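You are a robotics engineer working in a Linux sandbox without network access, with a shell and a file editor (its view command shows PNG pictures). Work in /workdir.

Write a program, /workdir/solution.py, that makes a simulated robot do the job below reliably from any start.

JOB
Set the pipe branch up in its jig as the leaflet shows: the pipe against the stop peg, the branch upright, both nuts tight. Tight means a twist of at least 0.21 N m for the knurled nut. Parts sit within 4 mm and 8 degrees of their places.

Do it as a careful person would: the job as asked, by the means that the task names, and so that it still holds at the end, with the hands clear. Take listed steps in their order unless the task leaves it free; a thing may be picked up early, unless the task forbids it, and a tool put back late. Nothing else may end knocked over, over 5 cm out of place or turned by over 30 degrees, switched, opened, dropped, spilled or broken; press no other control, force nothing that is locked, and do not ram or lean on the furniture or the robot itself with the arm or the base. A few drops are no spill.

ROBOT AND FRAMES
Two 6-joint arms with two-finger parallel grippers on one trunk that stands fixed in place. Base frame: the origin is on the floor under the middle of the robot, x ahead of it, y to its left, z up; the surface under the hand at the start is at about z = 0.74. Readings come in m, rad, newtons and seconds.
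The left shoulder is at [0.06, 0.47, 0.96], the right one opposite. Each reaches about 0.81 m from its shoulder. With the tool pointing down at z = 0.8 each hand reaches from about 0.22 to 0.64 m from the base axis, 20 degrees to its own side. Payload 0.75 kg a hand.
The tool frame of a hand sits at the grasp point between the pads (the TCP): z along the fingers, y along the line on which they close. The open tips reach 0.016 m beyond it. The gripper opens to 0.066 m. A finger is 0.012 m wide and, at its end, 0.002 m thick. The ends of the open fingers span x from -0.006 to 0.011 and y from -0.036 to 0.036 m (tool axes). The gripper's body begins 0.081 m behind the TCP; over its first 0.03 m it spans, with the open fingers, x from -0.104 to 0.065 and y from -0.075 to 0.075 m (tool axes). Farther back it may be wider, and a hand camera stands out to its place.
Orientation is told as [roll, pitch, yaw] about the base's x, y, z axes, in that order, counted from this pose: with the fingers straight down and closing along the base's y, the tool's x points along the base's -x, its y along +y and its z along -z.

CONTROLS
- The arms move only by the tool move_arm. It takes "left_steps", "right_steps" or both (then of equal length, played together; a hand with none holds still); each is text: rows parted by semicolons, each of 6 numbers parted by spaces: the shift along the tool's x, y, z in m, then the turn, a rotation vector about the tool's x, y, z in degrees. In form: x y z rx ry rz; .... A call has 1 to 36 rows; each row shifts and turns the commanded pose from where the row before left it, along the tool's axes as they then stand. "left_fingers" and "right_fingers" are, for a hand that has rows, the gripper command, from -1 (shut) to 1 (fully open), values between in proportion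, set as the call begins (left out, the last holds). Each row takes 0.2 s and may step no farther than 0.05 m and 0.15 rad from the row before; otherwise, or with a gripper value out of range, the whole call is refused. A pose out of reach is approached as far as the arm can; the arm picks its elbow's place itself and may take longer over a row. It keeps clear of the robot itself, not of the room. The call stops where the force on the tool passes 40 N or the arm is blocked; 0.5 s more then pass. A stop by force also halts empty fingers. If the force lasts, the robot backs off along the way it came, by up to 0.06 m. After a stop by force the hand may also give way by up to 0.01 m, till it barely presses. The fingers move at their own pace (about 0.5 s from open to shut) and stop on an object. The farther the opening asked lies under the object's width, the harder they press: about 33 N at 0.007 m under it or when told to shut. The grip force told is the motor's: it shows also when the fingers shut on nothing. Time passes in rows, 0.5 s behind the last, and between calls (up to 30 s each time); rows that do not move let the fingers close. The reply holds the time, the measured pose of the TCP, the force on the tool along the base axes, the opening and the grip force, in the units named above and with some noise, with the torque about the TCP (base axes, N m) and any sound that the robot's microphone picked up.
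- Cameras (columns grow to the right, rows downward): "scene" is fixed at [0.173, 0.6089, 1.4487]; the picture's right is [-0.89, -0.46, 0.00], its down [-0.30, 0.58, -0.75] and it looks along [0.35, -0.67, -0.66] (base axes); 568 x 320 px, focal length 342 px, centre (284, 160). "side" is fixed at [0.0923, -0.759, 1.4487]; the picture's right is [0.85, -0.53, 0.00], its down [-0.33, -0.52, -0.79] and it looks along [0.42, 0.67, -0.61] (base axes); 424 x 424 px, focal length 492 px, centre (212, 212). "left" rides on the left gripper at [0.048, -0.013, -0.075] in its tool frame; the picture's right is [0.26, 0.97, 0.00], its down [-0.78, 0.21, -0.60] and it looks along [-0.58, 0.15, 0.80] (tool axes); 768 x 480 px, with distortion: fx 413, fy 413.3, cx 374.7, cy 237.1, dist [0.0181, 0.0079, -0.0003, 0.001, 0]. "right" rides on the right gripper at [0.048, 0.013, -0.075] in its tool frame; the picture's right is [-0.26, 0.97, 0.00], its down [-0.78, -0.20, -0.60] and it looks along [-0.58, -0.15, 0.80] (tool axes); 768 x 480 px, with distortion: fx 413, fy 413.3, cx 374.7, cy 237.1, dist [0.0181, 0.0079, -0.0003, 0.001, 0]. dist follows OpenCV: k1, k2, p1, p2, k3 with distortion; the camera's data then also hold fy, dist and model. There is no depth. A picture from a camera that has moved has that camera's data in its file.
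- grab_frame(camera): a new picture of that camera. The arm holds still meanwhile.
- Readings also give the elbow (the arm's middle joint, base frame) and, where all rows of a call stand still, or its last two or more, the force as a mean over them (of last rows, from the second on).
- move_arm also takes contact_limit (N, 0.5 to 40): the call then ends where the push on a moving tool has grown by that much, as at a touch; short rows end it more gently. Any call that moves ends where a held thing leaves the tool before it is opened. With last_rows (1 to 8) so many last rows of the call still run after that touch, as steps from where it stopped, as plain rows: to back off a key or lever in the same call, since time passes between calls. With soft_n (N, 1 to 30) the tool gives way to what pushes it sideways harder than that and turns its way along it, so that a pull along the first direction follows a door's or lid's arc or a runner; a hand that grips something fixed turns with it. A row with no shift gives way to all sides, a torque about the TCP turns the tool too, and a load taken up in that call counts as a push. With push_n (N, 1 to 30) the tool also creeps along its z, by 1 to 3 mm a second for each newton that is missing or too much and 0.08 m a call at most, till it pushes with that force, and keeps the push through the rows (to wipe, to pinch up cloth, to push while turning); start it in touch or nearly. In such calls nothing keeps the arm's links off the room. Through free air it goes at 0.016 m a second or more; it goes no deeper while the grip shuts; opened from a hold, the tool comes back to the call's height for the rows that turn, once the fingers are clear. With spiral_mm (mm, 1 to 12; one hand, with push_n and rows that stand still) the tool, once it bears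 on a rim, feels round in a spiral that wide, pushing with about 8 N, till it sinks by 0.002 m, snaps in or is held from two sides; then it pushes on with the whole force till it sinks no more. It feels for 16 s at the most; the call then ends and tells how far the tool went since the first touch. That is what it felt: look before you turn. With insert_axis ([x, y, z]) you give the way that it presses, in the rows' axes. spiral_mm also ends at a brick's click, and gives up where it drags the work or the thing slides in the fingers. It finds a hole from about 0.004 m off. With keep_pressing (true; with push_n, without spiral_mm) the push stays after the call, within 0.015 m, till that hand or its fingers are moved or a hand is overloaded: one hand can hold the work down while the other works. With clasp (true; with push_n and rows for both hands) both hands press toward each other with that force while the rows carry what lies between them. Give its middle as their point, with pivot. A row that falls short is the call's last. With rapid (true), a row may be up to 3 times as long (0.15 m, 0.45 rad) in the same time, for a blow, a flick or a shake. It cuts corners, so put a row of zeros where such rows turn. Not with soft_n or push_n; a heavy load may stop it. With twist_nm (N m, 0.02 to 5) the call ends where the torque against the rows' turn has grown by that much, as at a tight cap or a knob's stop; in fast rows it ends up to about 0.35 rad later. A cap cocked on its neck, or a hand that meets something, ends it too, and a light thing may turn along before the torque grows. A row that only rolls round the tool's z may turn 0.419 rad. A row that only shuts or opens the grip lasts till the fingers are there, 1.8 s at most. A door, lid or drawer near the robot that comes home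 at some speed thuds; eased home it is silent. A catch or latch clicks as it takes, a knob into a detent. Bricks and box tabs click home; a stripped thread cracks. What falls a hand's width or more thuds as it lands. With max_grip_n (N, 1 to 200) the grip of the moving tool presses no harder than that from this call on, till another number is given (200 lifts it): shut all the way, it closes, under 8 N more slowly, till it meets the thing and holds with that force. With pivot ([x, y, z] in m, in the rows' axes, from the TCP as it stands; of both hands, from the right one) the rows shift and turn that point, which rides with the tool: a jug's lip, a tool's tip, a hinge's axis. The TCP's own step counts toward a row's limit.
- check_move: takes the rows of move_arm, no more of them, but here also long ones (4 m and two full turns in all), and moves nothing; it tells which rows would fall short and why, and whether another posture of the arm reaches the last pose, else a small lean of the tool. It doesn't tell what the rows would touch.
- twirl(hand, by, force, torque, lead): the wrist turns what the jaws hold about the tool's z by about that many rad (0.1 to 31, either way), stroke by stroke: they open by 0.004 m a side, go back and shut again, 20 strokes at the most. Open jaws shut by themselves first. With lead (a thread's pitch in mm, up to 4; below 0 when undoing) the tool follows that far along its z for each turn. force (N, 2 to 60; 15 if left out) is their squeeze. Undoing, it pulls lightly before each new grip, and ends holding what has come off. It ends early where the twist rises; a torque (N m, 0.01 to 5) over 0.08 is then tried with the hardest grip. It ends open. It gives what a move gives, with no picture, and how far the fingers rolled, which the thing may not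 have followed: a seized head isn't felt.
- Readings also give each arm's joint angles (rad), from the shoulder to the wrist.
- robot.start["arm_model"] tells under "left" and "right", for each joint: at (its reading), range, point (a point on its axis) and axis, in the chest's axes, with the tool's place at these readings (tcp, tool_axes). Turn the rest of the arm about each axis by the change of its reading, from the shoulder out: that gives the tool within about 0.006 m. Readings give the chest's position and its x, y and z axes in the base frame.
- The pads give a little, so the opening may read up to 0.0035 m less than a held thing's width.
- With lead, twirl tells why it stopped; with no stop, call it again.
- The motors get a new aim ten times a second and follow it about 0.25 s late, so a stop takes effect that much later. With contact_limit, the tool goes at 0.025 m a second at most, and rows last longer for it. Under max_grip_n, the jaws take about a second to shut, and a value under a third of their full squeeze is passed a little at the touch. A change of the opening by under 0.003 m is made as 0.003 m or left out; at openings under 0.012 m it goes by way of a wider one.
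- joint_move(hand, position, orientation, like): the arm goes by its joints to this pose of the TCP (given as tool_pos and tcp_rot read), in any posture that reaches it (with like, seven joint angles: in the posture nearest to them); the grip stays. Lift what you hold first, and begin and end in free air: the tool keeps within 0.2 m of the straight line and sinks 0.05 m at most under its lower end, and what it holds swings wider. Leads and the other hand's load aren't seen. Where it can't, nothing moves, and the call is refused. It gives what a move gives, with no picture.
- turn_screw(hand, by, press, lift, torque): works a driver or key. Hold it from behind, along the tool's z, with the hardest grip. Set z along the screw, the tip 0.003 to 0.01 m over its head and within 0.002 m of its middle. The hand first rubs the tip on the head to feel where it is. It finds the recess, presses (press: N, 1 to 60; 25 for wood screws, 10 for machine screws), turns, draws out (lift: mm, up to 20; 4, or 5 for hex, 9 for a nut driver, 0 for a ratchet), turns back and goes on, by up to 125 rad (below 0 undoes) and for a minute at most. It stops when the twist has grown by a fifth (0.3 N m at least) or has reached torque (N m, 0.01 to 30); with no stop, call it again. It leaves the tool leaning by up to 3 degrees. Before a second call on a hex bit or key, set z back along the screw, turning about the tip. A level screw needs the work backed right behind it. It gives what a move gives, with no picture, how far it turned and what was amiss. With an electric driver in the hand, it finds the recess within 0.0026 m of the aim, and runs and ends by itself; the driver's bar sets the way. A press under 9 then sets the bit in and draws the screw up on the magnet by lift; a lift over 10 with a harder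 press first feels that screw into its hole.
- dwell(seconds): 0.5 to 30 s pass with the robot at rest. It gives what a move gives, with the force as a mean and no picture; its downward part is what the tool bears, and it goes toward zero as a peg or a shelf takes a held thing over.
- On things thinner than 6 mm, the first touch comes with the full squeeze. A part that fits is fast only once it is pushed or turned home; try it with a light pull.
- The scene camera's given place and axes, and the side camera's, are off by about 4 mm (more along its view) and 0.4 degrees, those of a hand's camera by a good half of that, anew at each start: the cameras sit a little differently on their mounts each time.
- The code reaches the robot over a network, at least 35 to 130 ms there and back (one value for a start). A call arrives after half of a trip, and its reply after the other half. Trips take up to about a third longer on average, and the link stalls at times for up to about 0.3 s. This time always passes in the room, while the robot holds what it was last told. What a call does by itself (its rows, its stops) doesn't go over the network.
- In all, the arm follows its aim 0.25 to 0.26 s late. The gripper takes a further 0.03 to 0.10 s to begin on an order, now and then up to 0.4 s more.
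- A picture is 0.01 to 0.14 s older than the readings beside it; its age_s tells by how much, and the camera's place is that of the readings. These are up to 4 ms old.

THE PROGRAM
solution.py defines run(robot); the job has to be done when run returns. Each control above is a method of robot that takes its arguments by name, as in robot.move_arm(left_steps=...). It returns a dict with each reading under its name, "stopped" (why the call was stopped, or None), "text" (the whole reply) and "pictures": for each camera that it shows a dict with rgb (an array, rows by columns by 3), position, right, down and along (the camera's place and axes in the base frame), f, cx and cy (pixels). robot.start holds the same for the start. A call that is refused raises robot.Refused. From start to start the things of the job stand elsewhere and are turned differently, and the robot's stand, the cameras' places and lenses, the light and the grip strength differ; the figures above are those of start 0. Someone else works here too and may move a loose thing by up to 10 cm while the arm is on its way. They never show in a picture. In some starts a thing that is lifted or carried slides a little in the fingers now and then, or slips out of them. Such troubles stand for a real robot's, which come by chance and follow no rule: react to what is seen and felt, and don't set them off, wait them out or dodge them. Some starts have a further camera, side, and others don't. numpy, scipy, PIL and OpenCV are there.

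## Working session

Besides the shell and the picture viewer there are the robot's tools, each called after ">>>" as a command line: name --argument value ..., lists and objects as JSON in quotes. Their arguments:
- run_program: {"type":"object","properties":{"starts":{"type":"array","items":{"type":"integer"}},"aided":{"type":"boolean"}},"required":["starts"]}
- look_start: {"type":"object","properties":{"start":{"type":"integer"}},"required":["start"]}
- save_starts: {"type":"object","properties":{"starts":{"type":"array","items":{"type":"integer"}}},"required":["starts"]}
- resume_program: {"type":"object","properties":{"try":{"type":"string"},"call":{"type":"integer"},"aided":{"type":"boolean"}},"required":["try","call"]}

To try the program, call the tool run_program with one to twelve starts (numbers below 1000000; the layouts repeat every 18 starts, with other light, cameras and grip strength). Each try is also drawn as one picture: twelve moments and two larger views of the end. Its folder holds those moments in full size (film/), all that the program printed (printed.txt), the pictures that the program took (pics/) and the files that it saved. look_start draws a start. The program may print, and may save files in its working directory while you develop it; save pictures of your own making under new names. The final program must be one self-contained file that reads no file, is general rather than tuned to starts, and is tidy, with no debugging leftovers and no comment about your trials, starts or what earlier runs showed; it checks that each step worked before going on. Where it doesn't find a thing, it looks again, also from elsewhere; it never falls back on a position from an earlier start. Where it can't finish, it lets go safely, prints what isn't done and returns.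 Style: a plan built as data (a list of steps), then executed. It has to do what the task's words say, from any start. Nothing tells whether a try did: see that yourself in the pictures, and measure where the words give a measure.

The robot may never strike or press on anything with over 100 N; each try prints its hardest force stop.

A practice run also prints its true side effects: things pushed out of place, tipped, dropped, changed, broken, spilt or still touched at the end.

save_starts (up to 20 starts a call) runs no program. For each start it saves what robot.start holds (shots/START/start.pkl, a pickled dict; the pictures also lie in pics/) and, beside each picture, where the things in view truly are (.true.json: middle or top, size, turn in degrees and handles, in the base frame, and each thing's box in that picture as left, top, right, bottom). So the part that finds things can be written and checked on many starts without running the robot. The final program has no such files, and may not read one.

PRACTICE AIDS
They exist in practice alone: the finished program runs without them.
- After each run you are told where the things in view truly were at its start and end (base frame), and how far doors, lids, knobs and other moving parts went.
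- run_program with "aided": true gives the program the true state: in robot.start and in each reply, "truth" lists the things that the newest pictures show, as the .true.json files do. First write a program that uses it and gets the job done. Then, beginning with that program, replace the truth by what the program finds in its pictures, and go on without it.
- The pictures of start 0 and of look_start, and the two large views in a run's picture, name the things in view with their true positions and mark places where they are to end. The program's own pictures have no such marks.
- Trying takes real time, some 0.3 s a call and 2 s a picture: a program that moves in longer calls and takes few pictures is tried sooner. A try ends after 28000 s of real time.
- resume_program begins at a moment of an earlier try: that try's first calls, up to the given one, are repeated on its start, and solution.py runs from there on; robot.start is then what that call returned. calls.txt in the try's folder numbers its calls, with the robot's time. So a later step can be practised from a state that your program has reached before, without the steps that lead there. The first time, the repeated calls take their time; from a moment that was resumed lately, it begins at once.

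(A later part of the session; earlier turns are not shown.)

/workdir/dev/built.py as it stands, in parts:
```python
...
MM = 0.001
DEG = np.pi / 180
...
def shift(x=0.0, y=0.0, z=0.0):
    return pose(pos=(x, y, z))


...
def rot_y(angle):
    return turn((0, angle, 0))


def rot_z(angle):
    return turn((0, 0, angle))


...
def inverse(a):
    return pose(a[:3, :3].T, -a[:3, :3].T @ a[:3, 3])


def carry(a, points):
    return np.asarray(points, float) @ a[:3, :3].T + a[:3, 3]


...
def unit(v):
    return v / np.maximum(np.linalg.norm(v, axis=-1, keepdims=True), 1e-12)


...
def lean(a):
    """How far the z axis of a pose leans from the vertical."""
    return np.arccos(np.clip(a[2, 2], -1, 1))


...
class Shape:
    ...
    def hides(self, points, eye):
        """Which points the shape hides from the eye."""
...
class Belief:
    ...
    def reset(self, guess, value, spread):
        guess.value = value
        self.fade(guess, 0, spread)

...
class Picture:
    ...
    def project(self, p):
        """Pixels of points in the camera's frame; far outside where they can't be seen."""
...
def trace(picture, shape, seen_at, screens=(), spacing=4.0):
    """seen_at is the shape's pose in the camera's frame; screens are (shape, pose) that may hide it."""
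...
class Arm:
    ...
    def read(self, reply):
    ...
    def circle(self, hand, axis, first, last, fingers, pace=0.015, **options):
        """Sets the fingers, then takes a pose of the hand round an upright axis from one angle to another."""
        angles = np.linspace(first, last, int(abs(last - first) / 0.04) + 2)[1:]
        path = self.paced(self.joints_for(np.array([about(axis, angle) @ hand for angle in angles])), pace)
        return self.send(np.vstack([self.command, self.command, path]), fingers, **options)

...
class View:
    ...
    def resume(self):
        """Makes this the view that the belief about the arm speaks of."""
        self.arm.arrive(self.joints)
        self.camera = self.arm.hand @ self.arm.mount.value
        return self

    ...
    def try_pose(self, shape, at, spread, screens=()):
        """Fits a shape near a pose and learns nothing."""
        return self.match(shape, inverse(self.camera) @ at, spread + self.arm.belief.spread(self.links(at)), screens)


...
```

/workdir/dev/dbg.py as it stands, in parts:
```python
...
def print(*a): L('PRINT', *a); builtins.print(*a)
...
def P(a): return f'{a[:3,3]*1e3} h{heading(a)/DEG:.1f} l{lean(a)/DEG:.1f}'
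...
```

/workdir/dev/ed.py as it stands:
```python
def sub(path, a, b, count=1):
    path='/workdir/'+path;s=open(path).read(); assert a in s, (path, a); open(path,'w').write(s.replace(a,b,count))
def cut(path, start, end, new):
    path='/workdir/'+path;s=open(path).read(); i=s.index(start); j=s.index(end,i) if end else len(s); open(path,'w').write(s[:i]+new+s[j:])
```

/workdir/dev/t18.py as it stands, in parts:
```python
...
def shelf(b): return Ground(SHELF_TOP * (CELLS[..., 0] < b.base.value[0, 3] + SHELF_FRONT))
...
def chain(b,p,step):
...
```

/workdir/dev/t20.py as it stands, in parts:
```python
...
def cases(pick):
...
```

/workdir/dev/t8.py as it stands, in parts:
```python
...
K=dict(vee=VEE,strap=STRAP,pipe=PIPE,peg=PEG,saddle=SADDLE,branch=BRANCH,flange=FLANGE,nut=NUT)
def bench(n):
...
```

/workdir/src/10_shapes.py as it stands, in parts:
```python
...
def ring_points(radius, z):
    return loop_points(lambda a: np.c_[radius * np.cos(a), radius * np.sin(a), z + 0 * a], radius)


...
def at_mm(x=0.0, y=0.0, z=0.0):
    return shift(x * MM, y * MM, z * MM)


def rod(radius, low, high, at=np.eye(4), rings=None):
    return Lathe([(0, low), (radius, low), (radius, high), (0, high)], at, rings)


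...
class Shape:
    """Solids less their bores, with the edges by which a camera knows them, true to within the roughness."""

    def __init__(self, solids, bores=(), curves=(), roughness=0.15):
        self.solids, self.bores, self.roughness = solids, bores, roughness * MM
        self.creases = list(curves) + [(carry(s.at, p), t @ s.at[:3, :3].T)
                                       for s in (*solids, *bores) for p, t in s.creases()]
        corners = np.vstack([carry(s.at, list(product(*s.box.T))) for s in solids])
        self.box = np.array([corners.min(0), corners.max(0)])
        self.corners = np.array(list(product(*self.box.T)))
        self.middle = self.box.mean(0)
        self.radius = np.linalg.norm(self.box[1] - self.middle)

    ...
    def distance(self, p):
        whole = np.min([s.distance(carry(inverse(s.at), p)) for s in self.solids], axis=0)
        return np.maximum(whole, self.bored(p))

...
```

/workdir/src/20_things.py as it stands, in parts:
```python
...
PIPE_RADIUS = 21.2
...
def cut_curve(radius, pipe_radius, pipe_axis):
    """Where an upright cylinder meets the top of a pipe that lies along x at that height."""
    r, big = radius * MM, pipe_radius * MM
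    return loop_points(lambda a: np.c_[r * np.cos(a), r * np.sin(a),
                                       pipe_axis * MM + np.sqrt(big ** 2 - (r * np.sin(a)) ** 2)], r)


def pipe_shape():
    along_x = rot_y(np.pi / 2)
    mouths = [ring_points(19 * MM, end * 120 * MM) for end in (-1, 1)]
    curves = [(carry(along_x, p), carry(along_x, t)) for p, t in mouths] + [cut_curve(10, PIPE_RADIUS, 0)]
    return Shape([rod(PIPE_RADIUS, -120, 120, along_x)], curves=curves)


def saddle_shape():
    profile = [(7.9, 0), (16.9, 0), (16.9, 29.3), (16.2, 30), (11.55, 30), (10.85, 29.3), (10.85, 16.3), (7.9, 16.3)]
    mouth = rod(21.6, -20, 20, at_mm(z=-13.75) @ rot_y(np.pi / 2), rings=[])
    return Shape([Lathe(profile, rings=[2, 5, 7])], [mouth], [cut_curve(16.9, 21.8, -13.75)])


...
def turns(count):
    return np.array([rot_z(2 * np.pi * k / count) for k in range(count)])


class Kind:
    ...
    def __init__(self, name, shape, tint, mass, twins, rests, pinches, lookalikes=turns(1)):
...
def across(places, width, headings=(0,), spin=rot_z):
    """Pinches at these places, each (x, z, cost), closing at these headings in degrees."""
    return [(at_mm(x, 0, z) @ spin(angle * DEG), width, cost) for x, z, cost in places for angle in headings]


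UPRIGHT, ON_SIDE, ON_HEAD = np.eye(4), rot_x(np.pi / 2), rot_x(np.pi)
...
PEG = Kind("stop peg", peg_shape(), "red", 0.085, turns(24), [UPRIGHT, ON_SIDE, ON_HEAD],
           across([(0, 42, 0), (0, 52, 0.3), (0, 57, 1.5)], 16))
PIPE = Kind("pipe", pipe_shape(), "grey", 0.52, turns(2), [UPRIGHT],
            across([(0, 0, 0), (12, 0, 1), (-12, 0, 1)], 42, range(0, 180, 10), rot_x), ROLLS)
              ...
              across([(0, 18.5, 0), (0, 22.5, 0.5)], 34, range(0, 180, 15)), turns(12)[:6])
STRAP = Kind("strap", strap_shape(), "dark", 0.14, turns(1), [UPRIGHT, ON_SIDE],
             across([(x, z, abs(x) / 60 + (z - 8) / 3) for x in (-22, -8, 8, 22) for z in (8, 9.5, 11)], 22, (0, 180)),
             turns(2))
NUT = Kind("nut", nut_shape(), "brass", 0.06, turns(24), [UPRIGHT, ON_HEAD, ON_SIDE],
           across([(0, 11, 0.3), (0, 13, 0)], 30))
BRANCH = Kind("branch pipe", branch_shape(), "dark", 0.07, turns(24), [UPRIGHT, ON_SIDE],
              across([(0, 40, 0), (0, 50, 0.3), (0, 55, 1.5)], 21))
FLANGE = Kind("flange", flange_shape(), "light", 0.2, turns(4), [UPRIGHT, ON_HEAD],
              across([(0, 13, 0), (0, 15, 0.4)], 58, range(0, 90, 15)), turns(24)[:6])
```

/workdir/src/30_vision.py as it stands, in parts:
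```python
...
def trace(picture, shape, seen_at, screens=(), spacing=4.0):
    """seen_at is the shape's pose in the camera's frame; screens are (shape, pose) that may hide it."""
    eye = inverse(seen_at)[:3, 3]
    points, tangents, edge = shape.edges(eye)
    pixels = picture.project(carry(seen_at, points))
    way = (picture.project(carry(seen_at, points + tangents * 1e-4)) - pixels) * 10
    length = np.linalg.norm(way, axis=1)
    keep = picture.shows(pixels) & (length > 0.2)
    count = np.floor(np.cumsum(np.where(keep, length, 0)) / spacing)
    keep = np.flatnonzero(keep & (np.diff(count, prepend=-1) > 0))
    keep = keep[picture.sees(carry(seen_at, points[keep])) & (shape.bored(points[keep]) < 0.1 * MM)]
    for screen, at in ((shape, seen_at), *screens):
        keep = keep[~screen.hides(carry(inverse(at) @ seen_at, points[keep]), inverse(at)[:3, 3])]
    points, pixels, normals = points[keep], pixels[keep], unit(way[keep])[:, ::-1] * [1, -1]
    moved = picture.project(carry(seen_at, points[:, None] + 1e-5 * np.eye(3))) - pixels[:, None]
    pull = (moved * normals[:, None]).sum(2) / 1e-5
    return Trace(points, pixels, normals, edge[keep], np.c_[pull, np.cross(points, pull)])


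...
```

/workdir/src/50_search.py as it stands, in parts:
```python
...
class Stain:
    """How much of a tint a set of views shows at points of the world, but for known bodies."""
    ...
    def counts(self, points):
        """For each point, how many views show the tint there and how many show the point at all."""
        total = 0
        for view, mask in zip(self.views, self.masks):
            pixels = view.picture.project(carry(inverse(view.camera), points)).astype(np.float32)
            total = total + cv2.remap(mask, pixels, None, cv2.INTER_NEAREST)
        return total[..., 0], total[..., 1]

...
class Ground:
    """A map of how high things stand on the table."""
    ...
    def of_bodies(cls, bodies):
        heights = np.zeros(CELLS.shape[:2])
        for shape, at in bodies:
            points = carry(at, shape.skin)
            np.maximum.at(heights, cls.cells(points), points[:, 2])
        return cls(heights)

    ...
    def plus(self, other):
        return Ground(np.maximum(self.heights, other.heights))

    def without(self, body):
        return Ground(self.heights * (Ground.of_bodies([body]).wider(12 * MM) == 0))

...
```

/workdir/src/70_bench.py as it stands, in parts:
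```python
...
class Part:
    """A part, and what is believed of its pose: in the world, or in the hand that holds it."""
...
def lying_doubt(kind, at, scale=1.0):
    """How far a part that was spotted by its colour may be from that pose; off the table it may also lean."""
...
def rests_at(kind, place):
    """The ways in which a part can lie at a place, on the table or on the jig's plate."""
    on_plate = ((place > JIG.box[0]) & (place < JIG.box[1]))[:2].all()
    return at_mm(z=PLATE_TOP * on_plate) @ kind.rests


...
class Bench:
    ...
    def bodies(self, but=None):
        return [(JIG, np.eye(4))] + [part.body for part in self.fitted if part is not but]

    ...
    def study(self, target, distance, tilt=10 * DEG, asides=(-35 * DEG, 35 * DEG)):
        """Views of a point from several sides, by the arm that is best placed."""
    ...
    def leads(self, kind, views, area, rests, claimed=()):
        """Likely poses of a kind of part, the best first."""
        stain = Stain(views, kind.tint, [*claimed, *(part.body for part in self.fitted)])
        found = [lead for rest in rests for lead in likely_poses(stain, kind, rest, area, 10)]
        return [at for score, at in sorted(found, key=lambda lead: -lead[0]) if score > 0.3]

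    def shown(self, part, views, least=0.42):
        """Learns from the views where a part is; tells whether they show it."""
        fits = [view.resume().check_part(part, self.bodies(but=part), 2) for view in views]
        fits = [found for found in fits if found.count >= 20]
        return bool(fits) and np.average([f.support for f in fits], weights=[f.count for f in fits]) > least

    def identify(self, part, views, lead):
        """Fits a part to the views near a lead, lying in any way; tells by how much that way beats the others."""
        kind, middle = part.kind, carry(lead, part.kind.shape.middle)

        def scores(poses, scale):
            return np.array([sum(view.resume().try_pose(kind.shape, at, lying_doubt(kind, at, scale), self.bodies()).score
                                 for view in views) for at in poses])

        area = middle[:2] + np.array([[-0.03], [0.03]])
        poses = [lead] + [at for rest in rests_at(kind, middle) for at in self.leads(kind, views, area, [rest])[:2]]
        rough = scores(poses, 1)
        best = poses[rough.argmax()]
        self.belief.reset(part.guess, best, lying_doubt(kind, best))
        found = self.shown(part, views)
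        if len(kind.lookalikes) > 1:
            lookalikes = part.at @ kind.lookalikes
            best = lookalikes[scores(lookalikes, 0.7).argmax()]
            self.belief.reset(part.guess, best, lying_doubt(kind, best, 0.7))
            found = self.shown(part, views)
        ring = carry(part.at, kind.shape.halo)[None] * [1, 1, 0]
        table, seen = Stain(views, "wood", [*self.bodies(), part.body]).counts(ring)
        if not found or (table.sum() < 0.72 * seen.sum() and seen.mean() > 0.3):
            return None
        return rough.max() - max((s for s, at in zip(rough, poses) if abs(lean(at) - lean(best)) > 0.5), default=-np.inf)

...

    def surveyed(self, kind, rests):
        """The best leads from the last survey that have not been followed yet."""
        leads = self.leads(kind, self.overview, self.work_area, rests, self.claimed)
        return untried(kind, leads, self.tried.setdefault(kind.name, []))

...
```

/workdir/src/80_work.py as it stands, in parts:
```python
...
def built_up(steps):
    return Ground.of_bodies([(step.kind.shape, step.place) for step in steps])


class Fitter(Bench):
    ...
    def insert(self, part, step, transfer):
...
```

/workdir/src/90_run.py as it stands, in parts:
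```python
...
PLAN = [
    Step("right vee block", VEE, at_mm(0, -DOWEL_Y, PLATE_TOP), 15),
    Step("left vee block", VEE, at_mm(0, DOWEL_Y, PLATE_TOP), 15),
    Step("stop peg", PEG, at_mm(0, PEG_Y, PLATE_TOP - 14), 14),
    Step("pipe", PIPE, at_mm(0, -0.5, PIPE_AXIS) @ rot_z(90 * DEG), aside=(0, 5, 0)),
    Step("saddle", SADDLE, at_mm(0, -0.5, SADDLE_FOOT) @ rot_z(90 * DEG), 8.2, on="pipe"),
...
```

```bash
cd /workdir; cat > dev/t26.py <<'E'
exec(open('/workdir/dev/t20.py').read().split("if __name__")[0])
def draw(pic,items,c,r,s):
    x0,y0=(np.clip(c-r,0,pic.size-2*r)).astype(int);im=cv2.resize(pic.rgb[y0:y0+2*r,x0:x0+2*r],None,fx=s,fy=s,interpolation=cv2.INTER_CUBIC);im=(255*(im/255.)**.6).astype(np.uint8).copy()
    for px,col in items:
        for u,v in px: cv2.circle(im,(int((u-x0+.5)*s),int((v-y0+.5)*s)),1,col,-1)
    return im
ims=[]
for i,d,f,kind,views,lead,ok,at,truth in cases(lambda i,kind,ok,lead:i in(34,53,275) or kind=='saddle' and ok and lead[2]>50):
    p=Part(kind,f.belief);print(i,d,'lead',P(lead),truth)
    if kind is PIPE:
        middle=carry(lead,kind.shape.middle);area=middle[:2]+np.array([[-.03],[.03]])
        for a in [lead]+[at for rest in rests_at(kind,middle) for at in f.leads(kind,views,area,[rest])[:2]]:
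            fs=[v.resume().try_pose(kind.shape,a,lying_doubt(kind,a),f.bodies()) for v in views];print('   ',P(a),[(round(x.score),round(x.support,2),P(v.camera@x.at)) for x,v in zip(fs,views)])
    m=f.identify(p,views,lead);print('  ->',m,P(p.at))
    for v in views:
        back=inverse(v.resume().camera);px=trace(v.picture,kind.shape,back@p.at,[(o,back@a) for o,a in f.bodies()]).pixels
        c=v.picture.project(carry(back@p.at,kind.shape.middle));r=240 if kind is PIPE else 60
        ims.append(draw(v.picture,[(px,(255,0,0))],c,r,180/r))
ims+=[ims[0]*0]*(-len(ims)%4)
cv2.imwrite('/workdir/v/a.png',np.vstack([np.hstack(ims[i:i+4]) for i in range(0,len(ims),4)])[...,::-1])
E
OMP_NUM_THREADS=1 python dev/t26.py | sed -E 's/ +/ /g'
```

```text
34 028_start15 lead [-126.6 -320.7 14.7] h77.7 l0.0 ('drilled pipe', array([-123., -293., 21.]), 77.0, 0.0)
 [-126.6 -320.7 14.7] h77.7 l0.0 [(-10, 0.27, '[-128.3 -322.2 22. ] h77.8 l9.5'), (7, 0.48, '[-124.8 -319.1 14.4] h77.2 l10.9')]
 [-130.7 -341.9 21.2] h75.0 l0.0 [(-13, 0.23, '[-130.8 -341.7 21.6] h74.8 l8.2'), (5, 0.46, '[-129. -337.3 14.5] h77.0 l10.9')]
 [-133.4 -346.7 21.2] h75.0 l0.0 [(-16, 0.2, '[-134.5 -350.9 22.3] h74.1 l7.4'), (8, 0.45, '[-135.8 -346.8 21.8] h77.4 l14.9')]
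 -> None [-127.9 -312.2 22.2] h76.7 l75.5
53 /028_start2 lead [ -26.1 -318.3 21.2] h87.5 l0.0 ('drilled pipe', array([ -35., -315., 34.]), -90.0, 0.0)
 [ -26.1 -318.3 21.2] h87.5 l0.0 [(23, 0.63, '[ -33.5 -315.7 31.6] h90.4 l0.8'), (22, 0.54, '[ -34.3 -315.8 32.7] h90.6 l11.9')]
 [ -28. -308.7 21.2] h-89.3 l0.0 [(13, 0.53, '[ -33.8 -300.8 32.1] h-90.1 l1.0'), (38, 0.66, '[ -35. -315.2 34.1] h-89.9 l0.2')]
 [ -28.1 -306.7 21.2] h-89.8 l0.0 [(13, 0.52, '[ -33.8 -300.7 32.1] h-90.2 l1.0'), (38, 0.66, '[ -35. -315.2 34.1] h-89.9 l0.2')]
 -> 0.0 [ -33.8 -310.1 32. ] h-91.5 l83.1
275 029_start30 lead [ 1.6 3.1 56.3] h-90.0 l0.0 ('drilled pipe', array([ 0., 4., 58.]), 90.0, 24.0)
 [ 1.6 3.1 56.3] h-90.0 l0.0 [(29, 0.54, '[ 0.9 4.6 60.4] h-90.4 l9.5'), (25, 0.54, '[ 0.1 4.8 59.6] h-90.2 l1.4')]
 [ 8. 26.8 37.2] h-88.8 l0.0 [(-4, 0.29, '[12.8 18.9 34.5] h-90.9 l1.7'), (2, 0.29, '[ 5.7 19.8 40.7] h-89.0 l5.8')]
 [ 6.1 17.2 37.2] h-87.4 l0.0 [(-3, 0.28, '[11.4 11.3 45. ] h-87.7 l5.2'), (7, 0.36, '[ 4.8 14. 43.6] h-88.3 l11.4')]
 -> 0.0 [ 0.6 4.3 60. ] h-88.2 l132.9
282 029_start30 lead [ 0. -2.3 70.3] h100.5 l0.0 ('branch saddle', array([ 0., -2., 86.]), -91.0, 0.0)
 -> inf [-0.3 -3. 70.4] h95.4 l0.2
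296 029_start31 lead [ 0. -2.6 70.6] h-101.8 l0.0 ('branch saddle', array([-1., -2., 86.]), -88.0, 0.0)
 -> inf [ 0.2 -3.3 70.3] h-83.2 l0.6
319 029_start32 lead [-0.7 -1.7 70. ] h99.4 l0.0 ('branch saddle', array([ 0., -2., 86.]), -87.0, 0.0)
 -> inf [-0.9 -2.7 69.8] h-98.6 l0.6
```

View /workdir/v/a.png

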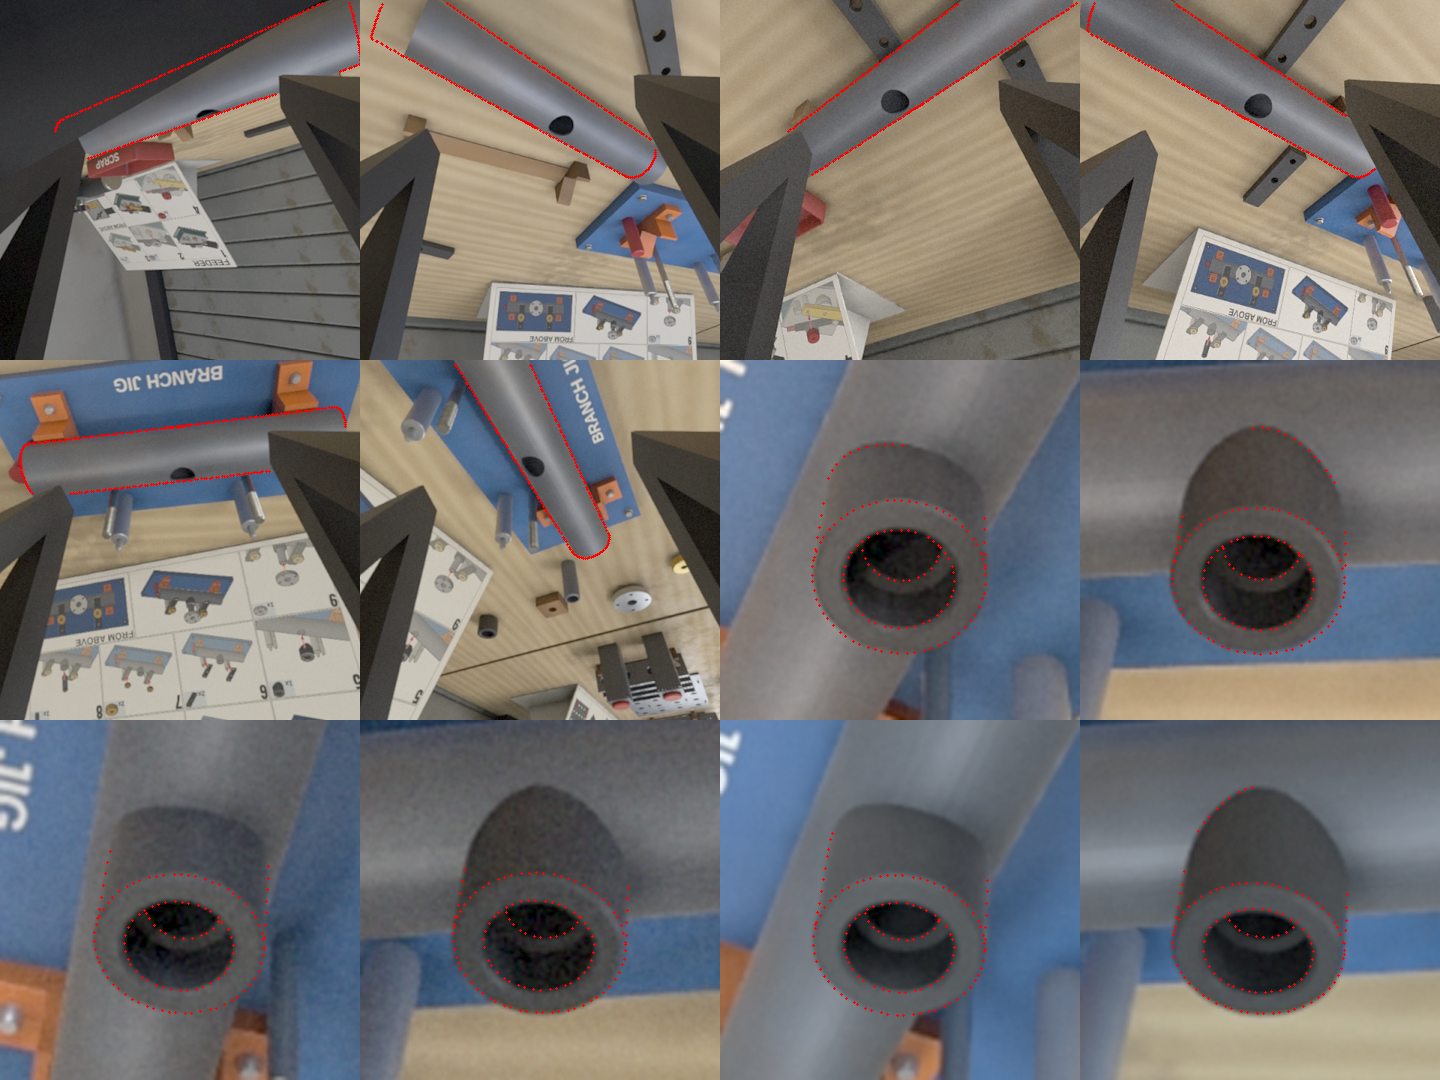

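```bash
cd /workdir; cat > /tmp/e4.py <<'E'
import sys; sys.path.insert(0,'/workdir/dev')
from ed import sub,cut
sub('src/30_vision.py','''    for screen, at in ((shape, seen_at), *screens):
        keep = keep[~screen.hides(carry(inverse(at) @ seen_at, points[keep]), inverse(at)[:3, 3])]
''','''    keep = keep[~shape.hides(points[keep], eye)]
    nearer = points + 3 * MM * unit(eye - points)       # where two things touch, neither hides the other's edge
    for screen, at in screens:
        keep = keep[~screen.hides(carry(inverse(at) @ seen_at, nearer[keep]), inverse(at)[:3, 3])]
''')
B='src/70_bench.py'
cut(B,"    def identify(self","    def surveyed(self",'''    def rivals(self, kind, views, poses, scale):
        """How well the views support a part near each of the poses, and the poses to which each view draws it."""
        fits = [[view.resume().try_pose(kind.shape, at, lying_doubt(kind, at, scale), self.bodies()) for at in poses]
                for view in views]
        return (np.array([[f.score for f in row] for row in fits]).sum(0),
                np.array([[view.camera @ f.at for f in row] for view, row in zip(views, fits)]))

    def identify(self, part, views, lead):
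        """Fits a part to the views near a lead, lying in any way; tells by how much that way beats the others."""
        kind, middle = part.kind, carry(lead, part.kind.shape.middle)
        area = middle[:2] + np.array([[-0.03], [0.03]])
        poses = [lead] + [at for rest in rests_at(kind, middle) for at in self.leads(kind, views, area, [rest])[:2]]
        scores, drawn = self.rivals(kind, views, poses, 1)
        best = poses[scores.argmax()]
        margin = scores.max() - scores[[abs(lean(at) - lean(best)) > 1 for at in poses]].max(initial=0)
        if kind is PIPE:
            poses = drawn.reshape(-1, 4, 4)
            best, margin = poses[self.rivals(kind, views, poses, 0.3)[0].argmax()], np.inf
        self.belief.reset(part.guess, best, lying_doubt(kind, best))
        found = self.shown(part, views)
        if len(kind.lookalikes) > 1:
            poses = part.at @ kind.lookalikes
            best = poses[self.rivals(kind, views, poses, 0.7)[0].argmax()]
            self.belief.reset(part.guess, best, lying_doubt(kind, best, 0.7))
            found = self.shown(part, views)
        ring = carry(part.at, kind.shape.halo)[None] * [1, 1, 0]
        table, seen = Stain(views, "wood", [*self.bodies(), part.body]).counts(ring)
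        return margin if found and (table.sum() > 0.72 * seen.sum() or seen.mean() < 0.3) else None

    def inspect(self, part, lead):
        """Looks closely at a lead, and from lower down if it is in doubt; returns the views if they show the part."""
        shape = part.kind.shape
        views = self.study(carry(lead, shape.middle), max(0.26, 2.7 * shape.radius))
        margin = self.identify(part, views, lead) if views else None
        if margin is not None and margin < 20:
            margin = self.identify(part, views + self.study(carry(part.at, shape.middle), 0.17, 35 * DEG), part.at)
        return None if margin is None else views

''')
E
python /tmp/e4.py; python dev/mk.py dev/dbg.py; sed -i 's/^    m=f.identify(p,views,lead);print/    rv=f.rivals;f.rivals=lambda *a:(lambda o:(print("     ",o[0].round()),o)[1])(rv(*a))\n    m=f.identify(p,views,lead);del f.rivals;print/; s/^    if kind is PIPE:/    if 0:/' dev/t26.py;  OMP_NUM_THREADS=1 python dev/t26.py | sed -E 's/ +/ /g'
```

```text
2342 lines
34 028_start15 lead [-126.6 -320.7 14.7] h77.7 l0.0 ('drilled pipe', array([-123., -293., 21.]), 77.0, 0.0)
 [-3. -7. -8.]
 [ -4. -17. -14. -7. -7. -9.]
 [10. 13. 13. 15. 8. 8. 9. 8. 5. 3. 7. 7. 2. -1. 1. -1. 4. 5.]
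 -> None [-128.3 -315.2 22.1] h76.7 l81.3
53 /028_start2 lead [ -26.1 -318.3 21.2] h87.5 l0.0 ('drilled pipe', array([ -35., -315., 34.]), -90.0, 0.0)
 [46. 51. 67.]
 [76. 23. 74. 52. 77. 77.]
 [78. 49. 45. 50. 57. 55. 69. 67. 58. 59. 58. 59. 60. 58. 73. 65. 58. 54.]
 -> inf [ -34.8 -315.3 33.9] h-89.9 l0.3
275 029_start30 lead [ 1.6 3.1 56.3] h-90.0 l0.0 ('drilled pipe', array([ 0., 4., 58.]), 90.0, 24.0)
 [54. -2. 5.]
 [ 60. -6. -9. 52. -10. 4.]
 [72. 59. 52. 52. 55. 60. 63. 70. 68. 63. 63. 63. 63. 62. 67. 67. 66. 64.]
 -> inf [ 0.6 3.5 59.9] h-90.1 l24.1
282 029_start30 lead [ 0. -2.3 70.3] h100.5 l0.0 ('branch saddle', array([ 0., -2., 86.]), -91.0, 0.0)
 [85.]
 [84. 81. 64. 66. 67. 81.]
 -> 84.56578889642707 [-0.1 -3. 70.1] h90.4 l0.2
296 029_start31 lead [ 0. -2.6 70.6] h-101.8 l0.0 ('branch saddle', array([-1., -2., 86.]), -88.0, 0.0)
 [74.]
 [74. 71. 57. 56. 57. 64.]
 -> 73.5704706427625 [ 0.2 -3.5 70.1] h-88.9 l0.6
319 029_start32 lead [-0.7 -1.7 70. ] h99.4 l0.0 ('branch saddle', array([ 0., -2., 86.]), -87.0, 0.0)
 [93.]
 [93. 88. 68. 70. 71. 84.]
 -> 92.57422982924123 [-0.6 -2.5 69.7] h92.3 l0.4
```

```bash
cd /workdir; cat > /tmp/e5.py <<'E'
import sys; sys.path.insert(0,'/workdir/dev')
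from ed import sub,cut
S='src/10_shapes.py'
sub(S,"def __init__(self, solids, bores=(), curves=(), roughness=0.15):\n        self.solids, self.bores, self.roughness = solids, bores, roughness * MM","def __init__(self, solids, bores=(), curves=(), roughness=0.15, outlined=True):\n        self.solids, self.bores, self.roughness, self.outlined = solids, bores, roughness * MM, outlined")
sub(S,"for s in self.solids\n                                for p, t in s.outlines","for s in self.solids if self.outlined\n                                for p, t in s.outlines")
T='src/20_things.py'
cut(T,"def pipe_shape","def saddle_shape",'''ALONG_X = rot_y(np.pi / 2)
PIPE_HOLE = Shape([rod(PIPE_RADIUS, -120, 120, ALONG_X, rings=[])], curves=[cut_curve(10, PIPE_RADIUS, 0)],
                  outlined=False)


def pipe_shape():
    mouths = [ring_points(19 * MM, end * 120 * MM) for end in (-1, 1)]
    curves = [(carry(ALONG_X, p), carry(ALONG_X, t)) for p, t in mouths] + PIPE_HOLE.creases
    return Shape([rod(PIPE_RADIUS, -120, 120, ALONG_X)], curves=curves)


''')
sub(T,"at_mm(z=-13.75) @ rot_y(np.pi / 2)","at_mm(z=-13.75) @ ALONG_X")
B='src/70_bench.py'
cut(B,"    def rivals(self","        return (np.array",'''    def rivals(self, kind, views, poses, scale, shape=None):
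        """How well the views support a part near each of the poses, and the poses to which each view draws it."""
        fits = [[view.resume().try_pose(shape or kind.shape, at, lying_doubt(kind, at, scale), self.bodies())
                 for at in poses] for view in views]
''')
sub(B,"self.rivals(kind, views, poses, 0.7)[0]","self.rivals(kind, views, poses, 0.7, PIPE_HOLE if kind is PIPE else None)[0]")
E
python /tmp/e5.py; python dev/mk.py dev/dbg.py; cat > dev/t27.py <<'E'
exec(open('/workdir/dev/t20.py').read().split("if __name__")[0])
part=int(sys.argv[1])
for i,d,f,kind,views,lead,ok,at,truth in cases(lambda i,kind,ok,lead:kind=='pipe' and i%2==part):
    p=Part(kind,f.belief);rv=f.rivals;S=[];f.rivals=lambda *a:(lambda o:(S.append(o[0]),o)[1])(rv(*a))
    m=f.identify(p,views,lead);del f.rivals;s=S[-1];k=s.argmax();far=[s[j] for j in range(18) if min((j-k)%18,(k-j)%18)>2]
    print(i,m,'err %.1f'%np.linalg.norm(p.at[:3,3]*1e3-truth[1]),'roll %.0f true %.0f best %.0f other %.0f'%(lean(p.at)/DEG,truth[3],s[k],max(far)),end=' | ')
E
export OMP_NUM_THREADS=1; (python dev/t27.py 0 > /tmp/a.txt & python dev/t27.py 1 > /tmp/b.txt; wait); cat /tmp/a.txt /tmp/b.txt | fold -w 200
```

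```text
2346 linesTraceback (most recent call last):
  File "/workdir/dev/t27.py", line 6, in <module>
    print(i,m,'err %.1f'%np.linalg.norm(p.at[:3,3]*1e3-truth[1]),'roll %.0f true %.0f best %.0f other %.0f'%(lean(p.at)/DEG,truth[3],s[k],max(far)),end=' | ')
    ~~~~~^^^^^^^^^^^^^^^^^^^^^^^^^^^^^^^^^^^^^^^^^^^^^^^^^^^^^^^^^^^^^^^^^^^^^^^^^^^^^^^^^^^^^^^^^^^^^^^^^^^^^^^^^^^^^^^^^^^^^^^^^^^^^^^^^^^^^^^^^^^^^^^^^^^^^
TypeError: print() got an unexpected keyword argument 'end'
Traceback (most recent call last):
  File "/workdir/dev/t27.py", line 6, in <module>
    print(i,m,'err %.1f'%np.linalg.norm(p.at[:3,3]*1e3-truth[1]),'roll %.0f true %.0f best %.0f other %.0f'%(lean(p.at)/DEG,truth[3],s[k],max(far)),end=' | ')
    ~~~~~^^^^^^^^^^^^^^^^^^^^^^^^^^^^^^^^^^^^^^^^^^^^^^^^^^^^^^^^^^^^^^^^^^^^^^^^^^^^^^^^^^^^^^^^^^^^^^^^^^^^^^^^^^^^^^^^^^^^^^^^^^^^^^^^^^^^^^^^^^^^^^^^^^^^^
TypeError: print() got an unexpected keyword argument 'end'
```

```bash
cd /workdir; sed -i "s/    print(i,m/    builtins.print(i,m/" dev/t27.py; export OMP_NUM_THREADS=1; (python dev/t27.py 0 > /tmp/a.txt & python dev/t27.py 1 > /tmp/b.txt; wait); cat /tmp/a.txt /tmp/b.txt | fold -w 200
```

```text
34 None err 22.9 roll 81 true 0 best 7 other 2 | 36 inf err 0.6 roll 13 true 13 best 25 other 10 | 98 inf err 0.7 roll 8 true 8 best 23 other 8 | 112 inf err 1.3 roll 0 true 0 best 24 other 7 | 132 in
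f err 1.2 roll 1 true 1 best 23 other 5 | 146 inf err 0.9 roll 0 true 0 best 23 other 14 | 170 inf err 0.5 roll 1 true 1 best 25 other 14 | 188 inf err 0.7 roll 7 true 7 best 21 other 8 | 210 inf err 
1.9 roll 22 true 23 best 26 other 11 | 274 inf err 1.1 roll 23 true 22 best 21 other 8 | 276 inf err 0.9 roll 25 true 25 best 20 other 9 | 278 inf err 0.7 roll 23 true 23 best 20 other 11 | 280 inf er
r 0.4 roll 10 true 10 best 21 other 9 | 294 inf err 0.4 roll 0 true 0 best 24 other 13 | 5 inf err 1.9 roll 5 true 5 best 24 other 14 | 33 inf err 0.9 roll 0 true 0 best 25 other 12 | 35 inf err 0.9 r
oll 45 true 45 best 24 other 13 | 37 inf err 1.3 roll 19 true 19 best 22 other 12 | 53 inf err 0.4 roll 0 true 0 best 23 other 14 | 71 inf err 0.8 roll 1 true 0 best 24 other 14 | 169 inf err 0.8 roll
 0 true 0 best 25 other 14 | 187 inf err 0.7 roll 4 true 4 best 24 other 4 | 209 inf err 1.9 roll 10 true 10 best 22 other 11 | 237 inf err 0.2 roll 0 true 0 best 25 other 15 | 253 inf err 1.6 roll 3 
true 3 best 24 other 15 | 273 inf err 1.2 roll 68 true 68 best 15 other 7 | 275 inf err 2.0 roll 24 true 24 best 19 other 10 | 277 inf err 0.6 roll 19 true 19 best 19 other 9 | 279 inf err 0.5 roll 15
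 true 15 best 20 other 9 | 317 inf err 0.8 roll 3 true 3 best 24 other 8 | 345 inf err 0.6 roll 0 true 0 best 26 other 12 | 
```

```bash
cd /workdir; cat > /tmp/e6.py <<'E'
import sys; sys.path.insert(0,'/workdir/dev')
from ed import sub,cut
T='src/20_things.py'
sub(T,"across([(0, 42, 0), (0, 52, 0.3), (0, 57, 1.5)], 16))","across([(0, 42, 0), (0, 52, 0.3), (0, 57, 1.5), (3, 42, 3), (-3, 42, 3)], 16))")
sub(T,"turns(1), [UPRIGHT, ON_SIDE],\n             across([(x, z","turns(1), [UPRIGHT],\n             across([(x, z")
sub(T,"across([(0, 11, 0.3), (0, 13, 0)], 30))","across([(0, 11, 0.3), (0, 13, 0), (0, 6, 3)], 30))")
sub(T,"across([(0, 40, 0), (0, 50, 0.3), (0, 55, 1.5)], 21))","across([(0, 40, 0), (0, 50, 0.3), (0, 55, 1.5), (2, 40, 3), (-2, 40, 3)], 21))")
sub(T,"[UPRIGHT, ON_HEAD],\n              across([(0, 13, 0), (0, 15, 0.4)], 58","[UPRIGHT, ON_HEAD, ON_SIDE],\n              across([(0, 13, 0), (0, 15, 0.4), (0, 8, 3)], 58")
E
python /tmp/e6.py; cat > dev/t28.py <<'E'
"""t28.py layouts… : chains for tumbled parts"""
from t18 import *
keep=Ground.of_views;rng=np.random.default_rng(1)
for n in map(int,sys.argv[1:]):
    Ground.of_views=keep
    b,P=bench(n);Ground.of_views=lambda *a,**k:Ground.of_bodies([]);b.jig=b.jig.plus(shelf(b))
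    for step in PLAN:
        k,at=[(k,at) for k,at in P if K[k] is step.kind][0];P=[x for x in P if x[1] is not at]
        b.clutter=b.clutter.without((step.kind.shape,at));p=Part(step.kind,b.belief)
        for rest in step.kind.rests[1:]:
            p.guess.value=shift(*at[:2,3])@rot_z(rng.uniform(0,7))@shift(*-carry(rest,step.kind.shape.middle)[:2])@rest;t=time.time()
            print(n,step.name,'L%.0f'%(lean(rest)/DEG),re.sub(r' s\d+| w\d+','',chain(b,p,step)[1]),'%.0fs'%(time.time()-t),flush=True)
        p.guess.value=step.place;b.parts[step.name]=p;b.fitted.append(p);b.jig=b.jig.plus(built_up([step]))
E
sed -i 's/^from t18 import \*/from t18 import *\nimport re/' dev/t28.py; cd dev; export OMP_NUM_THREADS=1; (python t28.py 0 3 > /tmp/a.txt &  python t28.py 4 13 > /tmp/b.txt; wait); cat /tmp/a.txt /tmp/b.txt
```

```text
0 right vee block L90  NONE 2s
0 right vee block L180  NONE 2s
0 left vee block L90  [r c22 t15 r-0 > t15 r-0 L90] [l c11 t45 r0 > t45 r0 L0] [l c3 t22 r0 > t22 r0] 3s
0 left vee block L180  NONE 1s
0 stop peg L90  [l c17 t0 r-0 > t0 r-0 L90] [r c8 t52 r0 > t38 r0] 8s
0 stop peg L180  [l c24 t52 r0 > t38 r0 L90] [r c8 t52 r0 > t38 r0] 9s
0 saddle L90  [r c14 t21 r-15 > t21 r-15 L90] [r c3 t38 r-0 > t52 r0] 7s
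0 saddle L180  [r c25 t8 r-0 > t8 r-0 L180] [l c16 t38 r0 > t52 r-0 L90] [r c3 t38 r-0 > t52 r0] 15s
0 right nut L180  NONE 3s
0 right nut L90  [l c13 t0 r-0 > t0 r-0 L90] [r c4 t38 r0 > t52 r0] 4s
0 left nut L180  NONE 3s
0 left nut L90  [l c11 t45 r-0 > t45 r0] 3s
0 branch pipe L90  NONE 3s
0 flange L180  NONE 10s
0 flange L90  [l c5 t40 r-15 > t52 r0] 0s
3 right vee block L90  [r c17 t38 r-0 > t52 r0 L0] [r c2 t15 r0 > t15 r0] 2s
3 right vee block L180  NONE 2s
3 left vee block L90  NONE 2s
3 left vee block L180  NONE 2s
3 stop peg L90  [l c29 t15 r-0 > t15 r-0 L90] [r c15 t52 r0 > t38 r0] 9s
3 stop peg L180  [l c31 t38 r0 > t52 r-0 L90] [r c8 t38 r-0 > t52 r0] 9s
3 saddle L90  [l c24 t40 r-15 > t40 r-15 L90] [r c3 t38 r-0 > t52 r0] 8s
3 saddle L180  [l c30 t38 r-0 > t54 r-15 L90] [r c3 t38 r-0 > t52 r0] 7s
3 right nut L180  NONE 3s
3 right nut L90  [l c13 t38 r-0 > t52 r0] 3s
3 left nut L180  NONE 3s
3 left nut L90  [l c4 t45 r0 > t45 r0] 0s
3 branch pipe L90  [l c12 t8 r-0 > t8 r-0 L90] [r c3 t45 r0 > t45 r0] 3s
3 flange L180  NONE 10s
3 flange L90  [r c4 t40 r-15 > t52 r0] 0s
4 right vee block L90  NONE 2s
4 right vee block L180  NONE 2s
4 left vee block L90  [r c25 t8 r-0 > t8 r-0 L90] [r c13 t45 r-0 > t45 r0 L0] [l c1 t15 r0 > t15 r0] 4s
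4 left vee block L180  NONE 2s
4 stop peg L90  [l c19 t0 r-0 > t0 r-0 L90] [r c9 t38 r0 > t52 r0] 9s
4 stop peg L180  [l c30 t38 r-0 > t52 r-0 L90] [r c13 t45 r-0 > t45 r0] 8s
4 saddle L90  [l c13 t0 r0 > t0 r0 L90] [l c4 t38 r0 > t52 r0] 7s
4 saddle L180  [l c17 t38 r-0 > t52 r-0 L90] [r c5 t38 r-0 > t52 r0] 7s
4 right nut L180  NONE 3s
4 right nut L90  [l c14 t17 r15 > t7 r-0 L90] [r c4 t45 r-0 > t45 r0] 3s
4 left nut L180  NONE 3s
4 left nut L90  [l c7 t38 r-0 > t52 r0] 3s
4 branch pipe L90  NONE 4s
4 flange L180  NONE 10s
4 flange L90  [l c4 t40 r15 > t52 r0] 0s
13 right vee block L90  [l c14 t38 r-0 > t52 r0 L0] [r c0 t0 r0 > t0 r0] 2s
13 right vee block L180  NONE 2s
13 left vee block L90  [r c23 t15 r-0 > t15 r-0 L90] [r c11 t38 r-0 > t52 r0 L0] [l c2 t15 r0 > t15 r0] 3s
13 left vee block L180  NONE 2s
13 stop peg L90  [l c20 t22 r-0 > t22 r-0 L90] [r c6 t45 r0 > t45 r0] 8s
13 stop peg L180  [l c25 t53 r-0 > t38 r0 L90] [r c7 t45 r0 > t45 r0] 9s
13 saddle L90  [l c12 t0 r-0 > t0 r-0 L90] [r c3 t38 r-0 > t52 r0] 7s
13 saddle L180  [l c22 t38 r-0 > t52 r-0 L90] [r c3 t38 r-0 > t52 r0] 7s
13 right nut L180  NONE 3s
13 right nut L90  [r c6 t38 r0 > t52 r0] 3s
13 left nut L180  NONE 3s
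13 left nut L90  [l c6 t45 r0 > t45 r0] 3s
13 branch pipe L90  [l c13 t8 r0 > t7 r0 L90] [r c3 t38 r0 > t52 r0] 4s
13 flange L180  NONE 11s
13 flange L90  [l c4 t40 r15 > t52 r0] 0s
```

```bash
cd /workdir; ls; ls src dev; wc -l src/*
```

```text
dev
pics
runs
shots
solution.py
src
start0
v
dev:
built.py
dbg.py
e1.py
e2.py
e3.py
e4.py
e5.py
e6.py
e7.py
e8.py
e9.py
ed.py
fitfinger.py
fitfinger2.py
geo.py
inspects.pkl
jigfits.pkl
jl.py
kfit.py
kin.py
l.sh
lib.py
logged.py
mask.py
mk.py
mont.py
ov.py
pm.py
refit.py
s.sh
shapefit.py
sinks.py
src_028
src_029
st.py
sv.py
t1.py
t10.py
t11.py
t12.py
t13.py
t14.py
t15.py
t16.py
t17.py
t18.py
t19.py
t2.py
t20.py
t21.py
t22.py
t23.py
t24.py
t25.py
t26.py
t27.py
t28.py
t3.py
t4.py
t5.py
t6.py
t7.py
t8.py
t9.py

src:
00_head.py
10_shapes.py
18_hand.py
20_things.py
25_belief.py
30_vision.py
40_arm.py
45_view.py
50_search.py
60_plan.py
70_bench.py
80_work.py
90_run.py
   101 src/00_head.py
   181 src/10_shapes.py
    48 src/18_hand.py
   143 src/20_things.py
    64 src/25_belief.py
   205 src/30_vision.py
   325 src/40_arm.py
    88 src/45_view.py
   175 src/50_search.py
   121 src/60_plan.py
   288 src/70_bench.py
   401 src/80_work.py
    58 src/90_run.py
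  2198 total
```

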